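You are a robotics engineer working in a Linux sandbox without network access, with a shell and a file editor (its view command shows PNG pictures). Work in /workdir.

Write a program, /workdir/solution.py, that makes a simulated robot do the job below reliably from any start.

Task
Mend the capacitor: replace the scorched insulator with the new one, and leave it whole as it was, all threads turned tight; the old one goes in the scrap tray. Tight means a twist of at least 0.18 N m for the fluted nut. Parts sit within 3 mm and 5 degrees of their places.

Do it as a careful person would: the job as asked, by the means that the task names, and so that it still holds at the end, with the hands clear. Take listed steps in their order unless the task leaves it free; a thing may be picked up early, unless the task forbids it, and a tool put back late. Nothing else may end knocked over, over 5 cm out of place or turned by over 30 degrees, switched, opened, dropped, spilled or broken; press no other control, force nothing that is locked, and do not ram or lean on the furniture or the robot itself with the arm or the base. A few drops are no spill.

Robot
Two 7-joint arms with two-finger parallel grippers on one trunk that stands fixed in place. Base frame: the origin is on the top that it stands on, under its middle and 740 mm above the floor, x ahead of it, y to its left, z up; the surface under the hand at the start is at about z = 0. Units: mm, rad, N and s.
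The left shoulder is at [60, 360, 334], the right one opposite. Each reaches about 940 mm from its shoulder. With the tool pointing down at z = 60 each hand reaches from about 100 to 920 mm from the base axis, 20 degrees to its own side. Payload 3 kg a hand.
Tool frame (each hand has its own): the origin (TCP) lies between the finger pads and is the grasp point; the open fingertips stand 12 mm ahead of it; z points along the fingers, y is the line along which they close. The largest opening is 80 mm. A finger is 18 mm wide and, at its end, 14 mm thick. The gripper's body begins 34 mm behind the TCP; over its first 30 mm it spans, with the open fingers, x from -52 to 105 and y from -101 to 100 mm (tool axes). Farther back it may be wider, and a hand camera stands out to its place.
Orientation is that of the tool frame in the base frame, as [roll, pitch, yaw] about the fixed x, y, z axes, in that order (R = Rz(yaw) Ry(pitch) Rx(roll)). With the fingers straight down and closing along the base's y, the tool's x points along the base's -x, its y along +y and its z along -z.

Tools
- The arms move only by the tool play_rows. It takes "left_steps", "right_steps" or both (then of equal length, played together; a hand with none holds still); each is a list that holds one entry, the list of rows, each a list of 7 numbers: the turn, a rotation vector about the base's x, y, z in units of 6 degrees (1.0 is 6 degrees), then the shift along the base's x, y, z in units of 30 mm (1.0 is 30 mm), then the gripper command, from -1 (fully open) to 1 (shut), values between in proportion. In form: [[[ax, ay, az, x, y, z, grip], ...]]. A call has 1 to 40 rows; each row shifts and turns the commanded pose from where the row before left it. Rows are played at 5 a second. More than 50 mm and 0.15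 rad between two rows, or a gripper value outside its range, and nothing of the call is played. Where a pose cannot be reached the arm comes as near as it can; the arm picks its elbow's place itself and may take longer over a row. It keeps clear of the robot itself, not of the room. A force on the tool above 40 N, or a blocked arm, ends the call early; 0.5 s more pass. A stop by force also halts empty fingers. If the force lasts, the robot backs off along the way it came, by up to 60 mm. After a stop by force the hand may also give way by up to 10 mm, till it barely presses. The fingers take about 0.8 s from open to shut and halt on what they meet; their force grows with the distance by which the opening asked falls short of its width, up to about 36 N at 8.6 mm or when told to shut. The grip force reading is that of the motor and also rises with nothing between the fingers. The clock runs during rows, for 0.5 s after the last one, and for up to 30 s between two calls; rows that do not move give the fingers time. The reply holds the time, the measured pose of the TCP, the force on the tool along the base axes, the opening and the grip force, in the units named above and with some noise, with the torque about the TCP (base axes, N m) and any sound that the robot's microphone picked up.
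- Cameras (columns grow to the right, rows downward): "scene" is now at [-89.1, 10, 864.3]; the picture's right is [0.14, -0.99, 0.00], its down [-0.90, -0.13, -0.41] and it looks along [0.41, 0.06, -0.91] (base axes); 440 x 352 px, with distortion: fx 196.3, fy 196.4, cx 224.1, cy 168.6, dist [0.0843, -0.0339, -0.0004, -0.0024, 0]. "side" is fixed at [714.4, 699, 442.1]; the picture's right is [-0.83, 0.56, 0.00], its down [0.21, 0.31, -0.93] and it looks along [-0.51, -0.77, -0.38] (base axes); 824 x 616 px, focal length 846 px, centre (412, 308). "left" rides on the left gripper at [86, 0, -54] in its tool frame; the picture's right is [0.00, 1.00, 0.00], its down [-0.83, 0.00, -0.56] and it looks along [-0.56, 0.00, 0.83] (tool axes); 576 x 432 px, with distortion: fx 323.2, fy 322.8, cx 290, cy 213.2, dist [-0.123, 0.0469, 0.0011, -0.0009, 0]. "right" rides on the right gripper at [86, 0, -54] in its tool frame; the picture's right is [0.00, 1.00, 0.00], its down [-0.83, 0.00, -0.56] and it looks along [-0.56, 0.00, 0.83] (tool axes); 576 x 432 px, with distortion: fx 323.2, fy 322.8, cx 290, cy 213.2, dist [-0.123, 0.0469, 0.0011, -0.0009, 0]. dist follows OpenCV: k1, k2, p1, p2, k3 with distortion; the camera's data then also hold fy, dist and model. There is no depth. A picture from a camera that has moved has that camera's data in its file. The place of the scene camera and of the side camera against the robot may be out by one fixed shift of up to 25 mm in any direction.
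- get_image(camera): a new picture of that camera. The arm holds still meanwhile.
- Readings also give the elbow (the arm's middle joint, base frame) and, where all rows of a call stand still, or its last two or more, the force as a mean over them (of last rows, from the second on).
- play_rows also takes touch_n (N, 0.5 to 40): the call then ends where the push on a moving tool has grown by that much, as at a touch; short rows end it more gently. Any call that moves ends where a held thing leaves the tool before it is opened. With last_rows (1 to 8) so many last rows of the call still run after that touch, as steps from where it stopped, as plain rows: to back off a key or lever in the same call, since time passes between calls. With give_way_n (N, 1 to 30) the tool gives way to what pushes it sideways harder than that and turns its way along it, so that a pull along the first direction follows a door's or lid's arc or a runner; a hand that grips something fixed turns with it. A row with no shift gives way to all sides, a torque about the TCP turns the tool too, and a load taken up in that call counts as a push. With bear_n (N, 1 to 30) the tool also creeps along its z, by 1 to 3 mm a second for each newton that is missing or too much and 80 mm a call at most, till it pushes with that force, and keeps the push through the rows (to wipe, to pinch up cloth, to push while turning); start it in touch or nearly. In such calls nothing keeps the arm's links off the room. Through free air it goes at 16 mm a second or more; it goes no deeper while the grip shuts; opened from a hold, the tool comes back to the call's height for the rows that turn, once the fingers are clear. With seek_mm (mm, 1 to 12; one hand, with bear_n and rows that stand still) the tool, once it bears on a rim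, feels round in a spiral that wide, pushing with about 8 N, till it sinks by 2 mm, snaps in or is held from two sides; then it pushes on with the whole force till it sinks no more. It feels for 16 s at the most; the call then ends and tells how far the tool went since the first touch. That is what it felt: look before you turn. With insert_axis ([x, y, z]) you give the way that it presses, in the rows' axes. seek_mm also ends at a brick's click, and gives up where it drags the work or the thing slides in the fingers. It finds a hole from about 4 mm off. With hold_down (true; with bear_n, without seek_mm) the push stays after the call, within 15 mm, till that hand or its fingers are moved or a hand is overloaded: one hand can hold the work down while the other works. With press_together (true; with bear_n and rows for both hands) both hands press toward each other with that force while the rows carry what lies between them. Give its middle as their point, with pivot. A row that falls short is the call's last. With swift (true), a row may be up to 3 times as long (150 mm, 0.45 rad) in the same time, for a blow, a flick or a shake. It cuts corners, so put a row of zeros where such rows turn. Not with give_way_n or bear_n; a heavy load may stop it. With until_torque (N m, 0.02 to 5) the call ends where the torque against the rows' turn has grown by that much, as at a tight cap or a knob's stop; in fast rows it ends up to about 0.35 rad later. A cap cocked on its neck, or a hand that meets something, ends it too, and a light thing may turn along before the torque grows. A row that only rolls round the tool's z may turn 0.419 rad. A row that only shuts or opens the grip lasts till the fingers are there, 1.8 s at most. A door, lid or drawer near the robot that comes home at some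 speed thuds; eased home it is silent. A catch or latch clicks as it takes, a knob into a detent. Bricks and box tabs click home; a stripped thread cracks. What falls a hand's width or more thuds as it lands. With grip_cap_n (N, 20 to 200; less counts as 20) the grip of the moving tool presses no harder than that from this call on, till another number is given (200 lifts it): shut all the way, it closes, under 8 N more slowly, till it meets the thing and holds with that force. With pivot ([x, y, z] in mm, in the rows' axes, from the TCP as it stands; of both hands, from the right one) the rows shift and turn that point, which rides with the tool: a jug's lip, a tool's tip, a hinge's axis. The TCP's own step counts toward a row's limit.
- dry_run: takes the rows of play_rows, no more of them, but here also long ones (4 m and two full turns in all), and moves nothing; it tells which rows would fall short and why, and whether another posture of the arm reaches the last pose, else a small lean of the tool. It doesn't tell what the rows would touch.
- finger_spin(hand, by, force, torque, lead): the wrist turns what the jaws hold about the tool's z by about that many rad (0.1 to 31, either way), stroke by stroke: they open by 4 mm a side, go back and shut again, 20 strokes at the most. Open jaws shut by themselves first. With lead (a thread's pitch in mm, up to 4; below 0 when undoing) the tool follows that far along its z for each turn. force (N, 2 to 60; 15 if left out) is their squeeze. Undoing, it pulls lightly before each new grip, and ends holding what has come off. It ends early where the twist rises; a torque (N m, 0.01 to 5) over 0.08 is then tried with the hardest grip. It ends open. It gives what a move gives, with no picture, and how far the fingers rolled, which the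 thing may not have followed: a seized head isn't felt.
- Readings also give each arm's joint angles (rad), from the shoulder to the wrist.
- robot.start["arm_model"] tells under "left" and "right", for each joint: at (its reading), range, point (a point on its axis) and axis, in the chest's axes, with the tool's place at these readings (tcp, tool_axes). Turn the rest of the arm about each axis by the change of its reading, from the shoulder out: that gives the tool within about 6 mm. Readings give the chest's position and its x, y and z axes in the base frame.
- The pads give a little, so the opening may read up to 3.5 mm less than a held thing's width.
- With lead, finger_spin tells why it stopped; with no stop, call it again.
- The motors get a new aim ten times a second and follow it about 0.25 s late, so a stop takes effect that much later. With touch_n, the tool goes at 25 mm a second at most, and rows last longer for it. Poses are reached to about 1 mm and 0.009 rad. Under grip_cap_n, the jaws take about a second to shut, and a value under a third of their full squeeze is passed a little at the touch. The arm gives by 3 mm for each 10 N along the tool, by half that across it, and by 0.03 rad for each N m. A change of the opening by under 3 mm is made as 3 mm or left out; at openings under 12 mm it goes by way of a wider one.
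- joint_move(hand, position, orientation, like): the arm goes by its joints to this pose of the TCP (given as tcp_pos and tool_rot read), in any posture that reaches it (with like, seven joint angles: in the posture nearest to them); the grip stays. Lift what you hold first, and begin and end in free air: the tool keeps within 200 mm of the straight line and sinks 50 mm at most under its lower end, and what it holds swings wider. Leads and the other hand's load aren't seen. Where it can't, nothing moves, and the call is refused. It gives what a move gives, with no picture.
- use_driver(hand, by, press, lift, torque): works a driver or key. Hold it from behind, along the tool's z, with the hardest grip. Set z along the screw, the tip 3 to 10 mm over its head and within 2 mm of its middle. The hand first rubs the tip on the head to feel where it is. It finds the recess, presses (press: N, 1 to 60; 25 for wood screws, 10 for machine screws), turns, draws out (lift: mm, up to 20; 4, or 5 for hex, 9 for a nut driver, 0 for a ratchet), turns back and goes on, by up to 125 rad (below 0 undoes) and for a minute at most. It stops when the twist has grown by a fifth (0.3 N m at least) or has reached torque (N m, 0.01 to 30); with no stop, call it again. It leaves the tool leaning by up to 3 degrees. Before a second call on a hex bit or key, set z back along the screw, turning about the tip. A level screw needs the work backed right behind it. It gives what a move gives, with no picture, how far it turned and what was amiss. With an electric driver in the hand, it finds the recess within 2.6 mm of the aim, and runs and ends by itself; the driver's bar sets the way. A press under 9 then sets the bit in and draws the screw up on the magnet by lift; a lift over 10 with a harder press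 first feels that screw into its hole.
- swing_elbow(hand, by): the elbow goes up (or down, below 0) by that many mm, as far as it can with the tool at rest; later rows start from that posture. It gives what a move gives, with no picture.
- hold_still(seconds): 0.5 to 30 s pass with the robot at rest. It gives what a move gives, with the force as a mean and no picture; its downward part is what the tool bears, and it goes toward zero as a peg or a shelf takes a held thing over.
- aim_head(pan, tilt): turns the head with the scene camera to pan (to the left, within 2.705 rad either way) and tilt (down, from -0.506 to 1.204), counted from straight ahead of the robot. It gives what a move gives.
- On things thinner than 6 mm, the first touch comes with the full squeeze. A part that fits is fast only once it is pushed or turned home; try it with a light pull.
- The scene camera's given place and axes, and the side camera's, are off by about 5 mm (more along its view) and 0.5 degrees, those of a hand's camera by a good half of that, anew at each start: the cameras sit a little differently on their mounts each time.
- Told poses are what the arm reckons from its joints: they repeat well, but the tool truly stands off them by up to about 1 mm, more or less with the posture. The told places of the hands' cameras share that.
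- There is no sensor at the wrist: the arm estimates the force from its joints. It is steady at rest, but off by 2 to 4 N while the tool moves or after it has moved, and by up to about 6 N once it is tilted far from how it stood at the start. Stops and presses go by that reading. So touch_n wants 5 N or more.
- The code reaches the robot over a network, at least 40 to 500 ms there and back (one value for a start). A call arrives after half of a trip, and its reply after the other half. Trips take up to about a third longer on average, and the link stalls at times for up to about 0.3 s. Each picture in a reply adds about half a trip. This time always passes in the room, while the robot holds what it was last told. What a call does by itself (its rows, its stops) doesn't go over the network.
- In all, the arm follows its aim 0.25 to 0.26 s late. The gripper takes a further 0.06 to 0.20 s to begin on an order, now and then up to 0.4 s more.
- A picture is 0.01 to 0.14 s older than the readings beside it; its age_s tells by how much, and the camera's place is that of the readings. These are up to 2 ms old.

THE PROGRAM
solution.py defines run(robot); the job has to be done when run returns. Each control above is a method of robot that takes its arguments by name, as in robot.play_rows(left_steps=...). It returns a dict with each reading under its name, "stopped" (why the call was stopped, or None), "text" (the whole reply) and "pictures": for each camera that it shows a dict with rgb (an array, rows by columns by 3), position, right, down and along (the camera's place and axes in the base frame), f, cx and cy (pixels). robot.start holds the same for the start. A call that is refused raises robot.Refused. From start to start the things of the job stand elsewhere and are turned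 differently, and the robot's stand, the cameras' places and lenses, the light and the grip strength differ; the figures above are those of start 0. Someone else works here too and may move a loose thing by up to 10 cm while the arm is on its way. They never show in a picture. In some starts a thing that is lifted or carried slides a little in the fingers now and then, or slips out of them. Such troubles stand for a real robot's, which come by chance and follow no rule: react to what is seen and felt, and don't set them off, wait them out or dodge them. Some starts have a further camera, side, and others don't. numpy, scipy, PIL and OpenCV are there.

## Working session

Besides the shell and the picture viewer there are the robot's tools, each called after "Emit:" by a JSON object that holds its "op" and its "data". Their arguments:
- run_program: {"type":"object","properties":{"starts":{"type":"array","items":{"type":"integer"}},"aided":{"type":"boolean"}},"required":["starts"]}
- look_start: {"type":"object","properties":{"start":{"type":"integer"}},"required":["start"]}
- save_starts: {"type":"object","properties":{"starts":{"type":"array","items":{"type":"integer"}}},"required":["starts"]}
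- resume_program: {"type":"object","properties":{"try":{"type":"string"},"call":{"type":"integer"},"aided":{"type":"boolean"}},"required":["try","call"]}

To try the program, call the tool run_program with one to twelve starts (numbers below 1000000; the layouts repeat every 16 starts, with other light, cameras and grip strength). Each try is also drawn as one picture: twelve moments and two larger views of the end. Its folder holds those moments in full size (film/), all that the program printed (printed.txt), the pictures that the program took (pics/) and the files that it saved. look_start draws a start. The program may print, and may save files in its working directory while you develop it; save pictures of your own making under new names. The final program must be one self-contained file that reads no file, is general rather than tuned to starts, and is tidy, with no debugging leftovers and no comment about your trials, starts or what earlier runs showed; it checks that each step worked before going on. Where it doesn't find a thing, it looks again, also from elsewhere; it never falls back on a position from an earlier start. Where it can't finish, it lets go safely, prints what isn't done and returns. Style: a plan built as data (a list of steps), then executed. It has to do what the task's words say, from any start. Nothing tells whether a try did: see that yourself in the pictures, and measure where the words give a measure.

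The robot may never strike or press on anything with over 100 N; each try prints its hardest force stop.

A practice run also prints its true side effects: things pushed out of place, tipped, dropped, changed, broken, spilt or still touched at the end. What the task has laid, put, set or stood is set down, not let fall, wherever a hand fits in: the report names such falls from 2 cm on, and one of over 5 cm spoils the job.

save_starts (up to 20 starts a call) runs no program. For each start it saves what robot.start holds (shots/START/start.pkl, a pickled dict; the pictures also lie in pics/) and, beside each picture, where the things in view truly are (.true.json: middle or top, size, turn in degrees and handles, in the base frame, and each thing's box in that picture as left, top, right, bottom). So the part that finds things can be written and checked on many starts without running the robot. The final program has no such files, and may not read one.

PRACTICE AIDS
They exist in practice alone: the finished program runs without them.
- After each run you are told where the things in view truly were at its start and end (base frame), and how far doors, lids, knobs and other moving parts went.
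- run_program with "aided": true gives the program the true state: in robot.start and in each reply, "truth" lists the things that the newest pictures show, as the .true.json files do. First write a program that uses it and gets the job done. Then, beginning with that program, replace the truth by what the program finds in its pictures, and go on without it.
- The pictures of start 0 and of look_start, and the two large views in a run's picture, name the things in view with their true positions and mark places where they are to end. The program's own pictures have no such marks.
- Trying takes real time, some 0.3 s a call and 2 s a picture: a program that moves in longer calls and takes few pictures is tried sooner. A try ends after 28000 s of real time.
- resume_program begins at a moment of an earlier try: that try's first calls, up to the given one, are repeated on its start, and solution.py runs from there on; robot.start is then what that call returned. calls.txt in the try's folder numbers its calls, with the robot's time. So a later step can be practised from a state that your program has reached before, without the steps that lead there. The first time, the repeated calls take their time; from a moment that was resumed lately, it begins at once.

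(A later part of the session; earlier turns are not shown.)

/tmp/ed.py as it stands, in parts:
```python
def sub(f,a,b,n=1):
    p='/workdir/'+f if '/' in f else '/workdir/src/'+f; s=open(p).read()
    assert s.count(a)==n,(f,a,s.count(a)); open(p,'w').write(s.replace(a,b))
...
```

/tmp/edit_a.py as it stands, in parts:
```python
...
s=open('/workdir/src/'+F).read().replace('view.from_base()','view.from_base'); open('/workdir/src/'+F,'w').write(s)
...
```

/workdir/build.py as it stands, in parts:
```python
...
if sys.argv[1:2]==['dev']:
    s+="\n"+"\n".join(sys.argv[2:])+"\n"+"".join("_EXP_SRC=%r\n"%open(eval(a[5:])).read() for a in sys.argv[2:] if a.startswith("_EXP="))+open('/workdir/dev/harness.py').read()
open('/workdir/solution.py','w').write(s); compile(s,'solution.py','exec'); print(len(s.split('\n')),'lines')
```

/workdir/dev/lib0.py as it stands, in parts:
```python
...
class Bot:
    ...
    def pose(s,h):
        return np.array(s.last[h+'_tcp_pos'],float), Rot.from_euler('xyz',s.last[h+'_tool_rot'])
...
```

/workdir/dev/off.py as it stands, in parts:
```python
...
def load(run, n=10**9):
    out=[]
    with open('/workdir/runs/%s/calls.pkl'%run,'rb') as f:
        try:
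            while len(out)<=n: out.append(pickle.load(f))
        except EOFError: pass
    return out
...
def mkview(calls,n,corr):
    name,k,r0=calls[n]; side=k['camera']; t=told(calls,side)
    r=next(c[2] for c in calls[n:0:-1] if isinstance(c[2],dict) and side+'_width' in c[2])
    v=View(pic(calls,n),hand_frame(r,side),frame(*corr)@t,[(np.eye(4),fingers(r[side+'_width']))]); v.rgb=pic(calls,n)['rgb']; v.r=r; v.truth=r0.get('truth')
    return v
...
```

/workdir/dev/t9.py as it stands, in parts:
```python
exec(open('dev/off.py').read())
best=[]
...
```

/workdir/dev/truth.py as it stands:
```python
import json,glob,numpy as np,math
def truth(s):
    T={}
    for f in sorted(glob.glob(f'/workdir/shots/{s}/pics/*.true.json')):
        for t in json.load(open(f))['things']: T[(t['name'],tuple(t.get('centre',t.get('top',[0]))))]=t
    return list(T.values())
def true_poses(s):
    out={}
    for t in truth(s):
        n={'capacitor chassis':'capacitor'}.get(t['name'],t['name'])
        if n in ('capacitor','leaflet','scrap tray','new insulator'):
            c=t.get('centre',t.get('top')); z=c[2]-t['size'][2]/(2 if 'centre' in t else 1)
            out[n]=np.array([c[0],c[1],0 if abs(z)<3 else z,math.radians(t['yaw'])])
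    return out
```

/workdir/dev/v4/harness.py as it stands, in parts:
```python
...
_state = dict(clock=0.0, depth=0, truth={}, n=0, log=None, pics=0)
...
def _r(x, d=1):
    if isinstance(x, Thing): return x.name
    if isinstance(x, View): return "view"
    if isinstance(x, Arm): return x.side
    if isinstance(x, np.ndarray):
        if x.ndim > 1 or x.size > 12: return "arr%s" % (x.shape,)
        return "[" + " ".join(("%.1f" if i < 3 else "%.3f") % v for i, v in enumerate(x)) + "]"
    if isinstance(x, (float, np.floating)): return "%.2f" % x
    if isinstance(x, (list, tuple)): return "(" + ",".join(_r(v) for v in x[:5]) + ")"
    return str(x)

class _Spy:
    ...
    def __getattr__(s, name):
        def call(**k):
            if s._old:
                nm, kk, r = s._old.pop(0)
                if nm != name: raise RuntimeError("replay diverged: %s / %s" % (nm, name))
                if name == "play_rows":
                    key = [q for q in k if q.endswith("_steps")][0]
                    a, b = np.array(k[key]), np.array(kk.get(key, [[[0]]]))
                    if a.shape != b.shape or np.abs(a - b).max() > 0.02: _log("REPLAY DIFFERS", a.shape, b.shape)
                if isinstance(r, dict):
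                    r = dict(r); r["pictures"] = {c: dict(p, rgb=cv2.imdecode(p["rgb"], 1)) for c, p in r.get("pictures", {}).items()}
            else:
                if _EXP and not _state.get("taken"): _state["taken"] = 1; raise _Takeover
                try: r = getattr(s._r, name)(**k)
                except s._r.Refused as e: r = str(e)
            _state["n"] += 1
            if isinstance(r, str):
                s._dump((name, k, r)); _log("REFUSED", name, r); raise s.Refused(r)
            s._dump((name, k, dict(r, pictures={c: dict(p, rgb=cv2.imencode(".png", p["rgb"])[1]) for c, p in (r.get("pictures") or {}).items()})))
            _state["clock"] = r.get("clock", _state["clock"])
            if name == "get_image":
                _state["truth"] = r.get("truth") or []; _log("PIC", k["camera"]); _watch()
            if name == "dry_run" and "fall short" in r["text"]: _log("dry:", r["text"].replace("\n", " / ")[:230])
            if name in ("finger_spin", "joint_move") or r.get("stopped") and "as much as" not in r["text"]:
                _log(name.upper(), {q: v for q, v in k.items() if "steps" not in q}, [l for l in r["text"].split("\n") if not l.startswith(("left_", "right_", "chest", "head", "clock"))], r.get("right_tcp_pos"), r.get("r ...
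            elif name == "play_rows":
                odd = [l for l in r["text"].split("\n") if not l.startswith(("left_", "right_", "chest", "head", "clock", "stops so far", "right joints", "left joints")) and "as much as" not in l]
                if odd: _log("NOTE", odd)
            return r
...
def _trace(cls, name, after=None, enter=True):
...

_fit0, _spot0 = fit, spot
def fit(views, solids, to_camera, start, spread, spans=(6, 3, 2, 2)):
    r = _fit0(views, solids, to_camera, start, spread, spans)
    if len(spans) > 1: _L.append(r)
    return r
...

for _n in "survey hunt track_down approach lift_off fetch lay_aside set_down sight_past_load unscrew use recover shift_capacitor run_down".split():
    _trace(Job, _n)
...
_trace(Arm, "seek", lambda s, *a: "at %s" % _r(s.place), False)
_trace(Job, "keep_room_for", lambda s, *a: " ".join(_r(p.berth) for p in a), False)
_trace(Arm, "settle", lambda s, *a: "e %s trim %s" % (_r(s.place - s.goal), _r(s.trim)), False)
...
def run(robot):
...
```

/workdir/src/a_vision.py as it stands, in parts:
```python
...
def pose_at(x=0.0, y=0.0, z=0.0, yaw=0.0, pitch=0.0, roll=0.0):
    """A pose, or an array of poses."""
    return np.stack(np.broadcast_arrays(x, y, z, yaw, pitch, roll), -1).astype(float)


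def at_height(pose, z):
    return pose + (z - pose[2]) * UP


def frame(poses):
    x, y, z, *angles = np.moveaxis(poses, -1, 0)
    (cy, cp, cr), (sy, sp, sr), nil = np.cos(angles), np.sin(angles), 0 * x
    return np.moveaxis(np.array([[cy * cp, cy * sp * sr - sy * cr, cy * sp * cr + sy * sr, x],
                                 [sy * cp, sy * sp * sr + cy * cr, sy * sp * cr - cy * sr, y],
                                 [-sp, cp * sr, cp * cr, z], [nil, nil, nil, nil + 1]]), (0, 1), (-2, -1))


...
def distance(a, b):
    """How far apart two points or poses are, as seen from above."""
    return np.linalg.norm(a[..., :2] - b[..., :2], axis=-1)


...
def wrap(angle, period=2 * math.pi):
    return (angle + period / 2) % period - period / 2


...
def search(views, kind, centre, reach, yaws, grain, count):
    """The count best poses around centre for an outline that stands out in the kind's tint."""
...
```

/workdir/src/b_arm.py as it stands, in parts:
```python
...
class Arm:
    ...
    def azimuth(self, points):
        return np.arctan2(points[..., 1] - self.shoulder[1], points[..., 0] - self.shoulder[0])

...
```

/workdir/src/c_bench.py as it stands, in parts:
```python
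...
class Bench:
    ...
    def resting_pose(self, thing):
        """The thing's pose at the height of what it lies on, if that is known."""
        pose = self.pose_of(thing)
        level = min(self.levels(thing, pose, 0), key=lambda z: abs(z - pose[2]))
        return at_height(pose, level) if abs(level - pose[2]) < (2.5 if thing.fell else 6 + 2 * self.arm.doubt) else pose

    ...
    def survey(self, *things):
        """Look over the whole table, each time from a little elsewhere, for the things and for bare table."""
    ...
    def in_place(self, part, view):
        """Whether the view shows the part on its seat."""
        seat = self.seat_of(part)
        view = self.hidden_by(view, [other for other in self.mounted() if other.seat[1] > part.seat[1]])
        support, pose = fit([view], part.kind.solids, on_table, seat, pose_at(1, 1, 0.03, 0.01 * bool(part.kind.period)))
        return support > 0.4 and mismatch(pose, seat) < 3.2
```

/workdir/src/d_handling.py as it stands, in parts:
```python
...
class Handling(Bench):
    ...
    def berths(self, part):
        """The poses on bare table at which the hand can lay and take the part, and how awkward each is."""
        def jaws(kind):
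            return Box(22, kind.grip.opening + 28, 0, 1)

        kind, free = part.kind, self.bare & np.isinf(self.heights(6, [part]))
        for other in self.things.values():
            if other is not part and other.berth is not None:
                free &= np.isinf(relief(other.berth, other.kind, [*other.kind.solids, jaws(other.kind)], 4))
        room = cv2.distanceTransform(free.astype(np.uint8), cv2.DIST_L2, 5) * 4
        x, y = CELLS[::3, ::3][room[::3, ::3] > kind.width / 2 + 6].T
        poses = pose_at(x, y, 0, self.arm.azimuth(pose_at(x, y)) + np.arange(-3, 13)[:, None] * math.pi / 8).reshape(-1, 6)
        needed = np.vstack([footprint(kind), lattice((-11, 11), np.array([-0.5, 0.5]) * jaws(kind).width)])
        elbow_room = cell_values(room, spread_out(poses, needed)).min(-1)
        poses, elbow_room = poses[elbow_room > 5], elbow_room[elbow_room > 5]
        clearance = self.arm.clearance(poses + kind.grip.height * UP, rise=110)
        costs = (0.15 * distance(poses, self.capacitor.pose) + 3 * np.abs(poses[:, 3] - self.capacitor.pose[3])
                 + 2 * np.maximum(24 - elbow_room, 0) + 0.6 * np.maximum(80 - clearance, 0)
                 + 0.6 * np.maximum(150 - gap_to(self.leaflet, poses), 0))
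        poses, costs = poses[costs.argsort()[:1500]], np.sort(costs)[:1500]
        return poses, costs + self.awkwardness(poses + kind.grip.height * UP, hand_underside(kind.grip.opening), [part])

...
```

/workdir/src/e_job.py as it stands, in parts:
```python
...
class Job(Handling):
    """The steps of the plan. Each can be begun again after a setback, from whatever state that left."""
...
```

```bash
        return min(max((np.ptp(run[:, 3]) for run in self.sweeps(nut, chassis, margin=12)), default=0)
                   for nut in self.things.values() if nut.kind is NUT) if costs.min() < 30 else 0.0

    def shift_capacitor(self, pose):
        """Lift the whole capacitor just off the table by its post, and set it down at the pose."""
        def grasps_for_both_ends(capacitor):
            places, costs = self.grasps(capacitor)
            there = compose(pose + math.pi * round((capacitor.pose[3] - pose[3]) / math.pi) * TURN,
                            relative(capacitor.pose, places))
            return places, costs + self.awkwardness(there, hand_underside(CHASSIS.grip.opening), [capacitor], rise=50)

        arm, capacitor = self.arm, self.capacitor
        self.approach(capacitor, grasps_for_both_ends)
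        arm.shut_on(capacitor)
        arm.take_up(capacitor)
        start, goal = arm.goal, at_height(arm.places_for(pose) * LEVEL, arm.goal[2])
        goal[3] = start[3] + wrap(goal[3] - start[3], math.pi)
        arm.play(paced([start, start + 10 * UP, goal + 10 * UP], 3, 0.02))
        arm.play(paced([arm.goal, goal], 1.5, 1))
        arm.let_go()
        self.come_clear()
        if not self.sight(capacitor, arm.look()):
            raise Setback("the capacitor is not where it was set down")

    def work_site(self):
        """The nearest pose on free table that leaves the hand enough room to work on the capacitor."""
        here = self.capacitor.pose
        free = self.bare | np.isfinite(relief(here, CHASSIS, CHASSIS.solids, 25))
        free &= np.isinf(self.heights(12, [self.capacitor]))
        shifts = sorted(lattice(ticks(-156, 156, 12), ticks(-156, 156, 12)), key=np.linalg.norm)
        sites = [here + pose_at(*shift) for shift in shifts if np.linalg.norm(shift) < 160 and cell_values(
            free, spread_out(np.linspace(here, here + pose_at(*shift), 4), footprint(CHASSIS, 4))).all()]
        for enough in (4.4, 2.2, 1.0):
            for site in [here, *sites]:
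                if self.elbow_room(site) > (enough / 2 + 0.5 if site is here else enough):
                    return site
        raise Setback("there is no room to work on the capacitor")

    def make_room(self, capacitor):
        """Shift the capacitor a little, if it stands too near the robot for the hand."""
        site = self.work_site()
        if distance(site, capacitor.pose) > 1:
            self.home = capacitor.pose if self.home is None else self.home
            self.shift_capacitor(site)
            if distance(site, capacitor.pose) > 10:
                raise Setback("the capacitor did not get to where it was to stand")
        ways = wound_ways(capacitor.pose + 60 * UP, math.pi)
        costs = self.awkwardness(ways, hand_underside(80), [capacitor])
        capacitor.pose[3] = ways[(costs + 10 * np.abs(ways[:, 3] - self.arm.azimuth(ways) - 0.8)).argmin(), 3]

    def keep_room_for(self, *parts):
        """Choose a berth on the table for each of the parts that will need one, in this order."""
        for part in parts:
            if part.mounted or self.grasps(part)[1].min() > 45:
                poses, costs = self.berths(part)
                part.berth = poses[costs.argmin()] if np.isfinite(costs).any() else None
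                if part.berth is None and part.mounted:
                    self.survey()
                    raise Setback(f"there is no room for the {part.name} on the table")

''')
between(F,'    def scrap(self, part):','    def put_on(self','''    def lies_in_tray(self, part):
        return gap_to(self.tray, spread_out(part.pose, footprint(part.kind))).max() < 0 and part.pose[2] < 12

    def scrap(self, part):
        """Take the part off the capacitor and lay it in the scrap tray."""
        arm = self.arm
        if part.mounted or arm.load or not self.lies_in_tray(part):
            self.fetch(part)
            self.sight_past_load(self.tray)
            ways, slides = wound_ways(at_height(self.tray.pose, TRAY_FLOOR), math.pi), ticks(-22, 22, 4)
            places = arm.places_for(compose(ways[:, None], pose_at(slides)).reshape(-1, 6))
            costs = np.tile(np.abs(slides), len(ways)) + self.awkwardness(places, arm.underside(), [self.tray])
            if not self.set_down(self.choose(places, costs, "get into the scrap tray"), gap=7):
                raise Setback(f"the {part.name} met something on its way into the tray")
        self.sight(self.tray, self.look_at(self.tray.pose, 180, arm.goal[3] + self.twist))
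        self.sight(part, arm.look())
        if not self.lies_in_tray(part):
            raise Setback(f"the {part.name} is not to be seen in the tray")

''')
sub(F,'arm, is_nut = self.right, part.kind is NUT','arm, is_nut = self.arm, part.kind is NUT')
sub(F,'''        arm, firm = self.right, False
        self.approach(nut)''','''        arm, firm = self.arm, False
        self.approach(nut, self.turning_grasps)''')
sub(F,'np.linalg.norm((capacitor.pose - self.home)[:2]) > 15','distance(capacitor.pose, self.home) > 15')
sub(F,'self.look_at(capacitor.pose[:2], 170','self.look_at(capacitor.pose, 170')
sub(F,'''    def withdraw(self):
        self.rise(330)
''','''    def withdraw(self):
        self.travel(at_height(self.arm.in_the_open(self.arm.goal * LEVEL), 330))
''')
sub(F,'''        if not arm.load and arm.opening < 20:
            arm.set_jaws(min(arm.width + 14, 80.0) if arm.width > 5 else 38.0)
        self.rise(self.route(arm.goal)[0, 2])
''','''        if not arm.load and arm.opening < arm.width - 5:
            arm.set_jaws(arm.width + 12)
        self.come_clear()
''')
F='a_vision.py'
sub(F,'''def relative(pose, other):
    """The offset at which the other pose lies in the frame of the pose."""
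    return pose_from(inverse(frame(pose)) @ frame(other), other[3] - pose[3])''','''def relative(pose, others):
    """The offsets at which the other poses lie in the frame of the pose."""
    return pose_from(inverse(frame(pose)) @ frame(others), others[..., 3] - pose[3])''')
E
python3 /tmp/edit_e.py && python3 build.py && awk 'length>120{print FILENAME": "FNR": "length}' src/*.py
```

```text
1740 lines
src/c_bench.py: 101: 121
src/c_bench.py: 339: 121
src/d_handling.py: 104: 123
```

```bash
cd /workdir && cat > /tmp/edit_h.py <<'E'
exec(open('/workdir/dev/ed.py').read())
F='dev/harness.py'
sub(F,'_fit0, _spot0 = fit, spot','_fit0 = fit')
sub(F,'unscrew use recover','unscrew recover')
sub(F,'''        return "[" + " ".join(("%.1f" if i < 3 else "%.3f") % v for i, v in enumerate(x)) + "]"''','''        if len(x) == 6 and abs(x[4:]).max() < 0.0005: x = x[:4]
        return "[" + " ".join(("%.1f" if i < 3 else "%.3f") % v for i, v in enumerate(x)) + "]"''')
sub(F,'''_trace(Job, "keep_room_for"''','''_trace(Job, "work_site", lambda s, *a: "", False)
_trace(Job, "choose", lambda s, p, c, *a: "cheapest %.0f" % c.min(), False)
_trace(Job, "keep_room_for"''')
sub(F,'cv2.imencode(".png", p["rgb"])[1]','cv2.imencode(".jpg", p["rgb"], [cv2.IMWRITE_JPEG_QUALITY, 100, cv2.IMWRITE_JPEG_SAMPLING_FACTOR, cv2.IMWRITE_JPEG_SAMPLING_FACTOR_444])[1] if _state["n"] > 900 else cv2.imencode(".png", p["rgb"], [cv2.IMWRITE_PNG_COMPRESSION, 6])[1]')
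F='dev/off.py'
sub(F,'frame(*corr)@t','frame(np.array(corr,float))@t')
sub('c_bench.py','''        return at_height(pose, level) if abs(level - pose[2]) < (2.5 if thing.fell else 6 + 2 * self.arm.doubt) else pose''',
'''        near_enough = 2.5 if thing.fell else 6 + 2 * self.arm.doubt
        return at_height(pose, level) if abs(level - pose[2]) < near_enough else pose''')
sub('c_bench.py','''        support, pose = fit([view], part.kind.solids, on_table, seat, pose_at(1, 1, 0.03, 0.01 * bool(part.kind.period)))''',
'''        support, pose = fit([view], part.kind.solids, on_table, seat, pose_at(1, 1, 0, 0.01))''')
sub('d_handling.py','''        poses = pose_at(x, y, 0, self.arm.azimuth(pose_at(x, y)) + np.arange(-3, 13)[:, None] * math.pi / 8).reshape(-1, 6)''',
'''        yaws = self.arm.azimuth(pose_at(x, y)) + np.arange(-4, 12)[:, None] * math.pi / 8
        poses = pose_at(x, y, 0, yaws).reshape(-1, 6)''')
E
python3 /tmp/edit_h.py && cat > dev/t10.py <<'E'
"""Replays the recorded surveys of old runs against the current sources."""
exec(open('/workdir/dev/off.py').read()); exec(open('/workdir/dev/truth.py').read())
import time,os
np.set_printoptions(suppress=True,linewidth=200,precision=2)
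class Fake:
    class Refused(Exception): pass
    def __init__(s,start): s.start=start
    def dry_run(s,**k): return dict(text='')
def err(job,T):
    return ' '.join('%s %.1f/%.1f/%.0f'%(n[:3],distance(t.pose,T[n]),t.pose[2]-T[n][2],math.degrees(wrap(t.pose[3]-T[n][3],math.pi))) for n,t in job.things.items() if t.pose is not None and n in T)
def surveys(run,jobs=None):
    calls=load(run,75); s=int(run.split('start')[1])%16; T=true_poses(s)
    log=open(f'/workdir/runs/{run}/log.txt').read()
    m=re.search(r'\n *(\d+) .*-> None [\d.]+\[([^\]]*)\].* cam ',log); ncal=int(m.group(1)) if m else 999; corr=[float(v) for v in m.group(2).split()][-6:] if m else None
    ns=[n for n in range(1,len(calls)) if calls[n][0]=='get_image' and mkview(calls,n,np.zeros(6)).hand[2,3]>390]
    out=[]
    for i in range(0,len(ns)-3,4):
        g=ns[i:i+4]; late=g[0]>ncal
        job=Job(Fake(calls[0])); views=[mkview(calls,n,corr if late else np.zeros(6)) for n in g]
        job.arm.doubt=1.0 if late else 8.0
        job.look_at=lambda *a,it=iter(views),**k: next(it); t0=time.time()
        try: job.survey(*[job.things[n] for n in ('leaflet','capacitor','scrap tray','new insulator')[:4 if late else 2]]); r='ok'
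        except Setback as e: r=str(e)
        out.append('%s %s %s | %s %.0fs'%(run,g[0],r,err(job,T),time.time()-t0))
        if late and r=='ok': pickle.dump(dict(bare=job.bare,start=calls[0],poses={n:t.pose for n,t in job.things.items()}),open(f'/workdir/dev/bench{s}.pkl','wb'))
    return out
if __name__=='__main__':
    from multiprocessing import Pool
    runs=sys.argv[1:] or [p.split('/')[-2] for p in sorted(glob.glob('/workdir/runs/01[6-9]*/calls.pkl')) if '017' not in p]
    with Pool(2) as P:
        for o in P.imap(surveys,runs): print('\n'.join(o),flush=True)
E
OMP_NUM_THREADS=1 timeout 560 python3 dev/t10.py 019_start7 019_start10 019_start13 019_start8
```

```text
019_start7 8 not found: capacitor | lea 4.6/-4.9/-0 7s
019_start7 20 not found: capacitor | lea 5.9/-0.1/0 6s
019_start7 33 ok | lea 3.9/-5.0/0 cap 5.9/-3.6/-0 7s
019_start7 45 not found: capacitor | lea 5.6/-0.3/-0 7s
019_start7 57 ok | lea 3.1/-3.9/-0 cap 6.7/-3.2/-0 7s
019_start10 8 ok | lea 6.4/4.3/-0 cap 3.5/-3.7/-0 7s
019_start10 36 ok | lea 4.4/1.5/1 cap 2.3/-1.1/0 scr 0.2/-1.9/0 new 3.4/0.0/-0 19s
019_start10 49 ok | lea 4.5/1.5/1 cap 3.7/-2.4/0 scr 0.8/-2.2/1 new 3.6/-0.7/1 18s
019_start13 8 ok | lea 3.9/-0.3/0 cap 1.3/-4.8/-0 9s
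019_start13 35 ok | lea 4.0/0.7/-0 cap 0.9/-5.9/-1 scr 1.3/-2.6/-1 new 2.7/-1.3/-1 19s
019_start13 47 ok | lea 3.8/1.1/-0 cap 0.7/-4.0/-1 scr 1.9/-2.1/-1 new 3.4/0.2/-1 18s
019_start8 9 ok | lea 3.7/2.8/-0 cap 2.4/1.2/-1 7s
019_start8 36 ok | lea 2.6/1.3/0 cap 0.4/0.3/-1 scr 2.7/-3.4/-0 new 3.5/-2.7/-1 18s
```

```bash
cd /workdir; ls; wc -l src/*.py; ls runs | tail -30; ls dev
```

```text
build.py
dev
pics
runs
shots
solution.py
src
start0
  566 src/a_vision.py
  306 src/b_arm.py
  341 src/c_bench.py
  272 src/d_handling.py
  248 src/e_job.py
 1733 total
010_start8
011_start0
012_start0
013_start0
014_start15
015_start0
015_start15
015_start5
016_start0
017_start0
018_start15
018_start3
018_start4
018_start7
018_start8
018_start9
019_start1
019_start10
019_start11
019_start12
019_start13
019_start15
019_start2
019_start3
019_start5
019_start6
019_start7
019_start8
020_start0
021_start0
a_vision_v1.py
bench10.pkl
bench13.pkl
bench8.pkl
colours.py
e20.py
e21.py
e30.py
e31.py
ed.py
exp10.py
exp11.py
exp12.py
exp13.py
exp14.py
fitcol.py
fitcol2.py
harness.py
kin.py
layouts.py
lg.sh
lib0.py
lib1.py
mont.py
mount0.pkl
mp.py
off.py
rp.py
show.py
t1.py
t10.py
t2.py
t3.py
t4.py
t5.py
t6.py
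t7.py
t8.py
t9.py
truth.py
v2
v3
v4
vt.py
```

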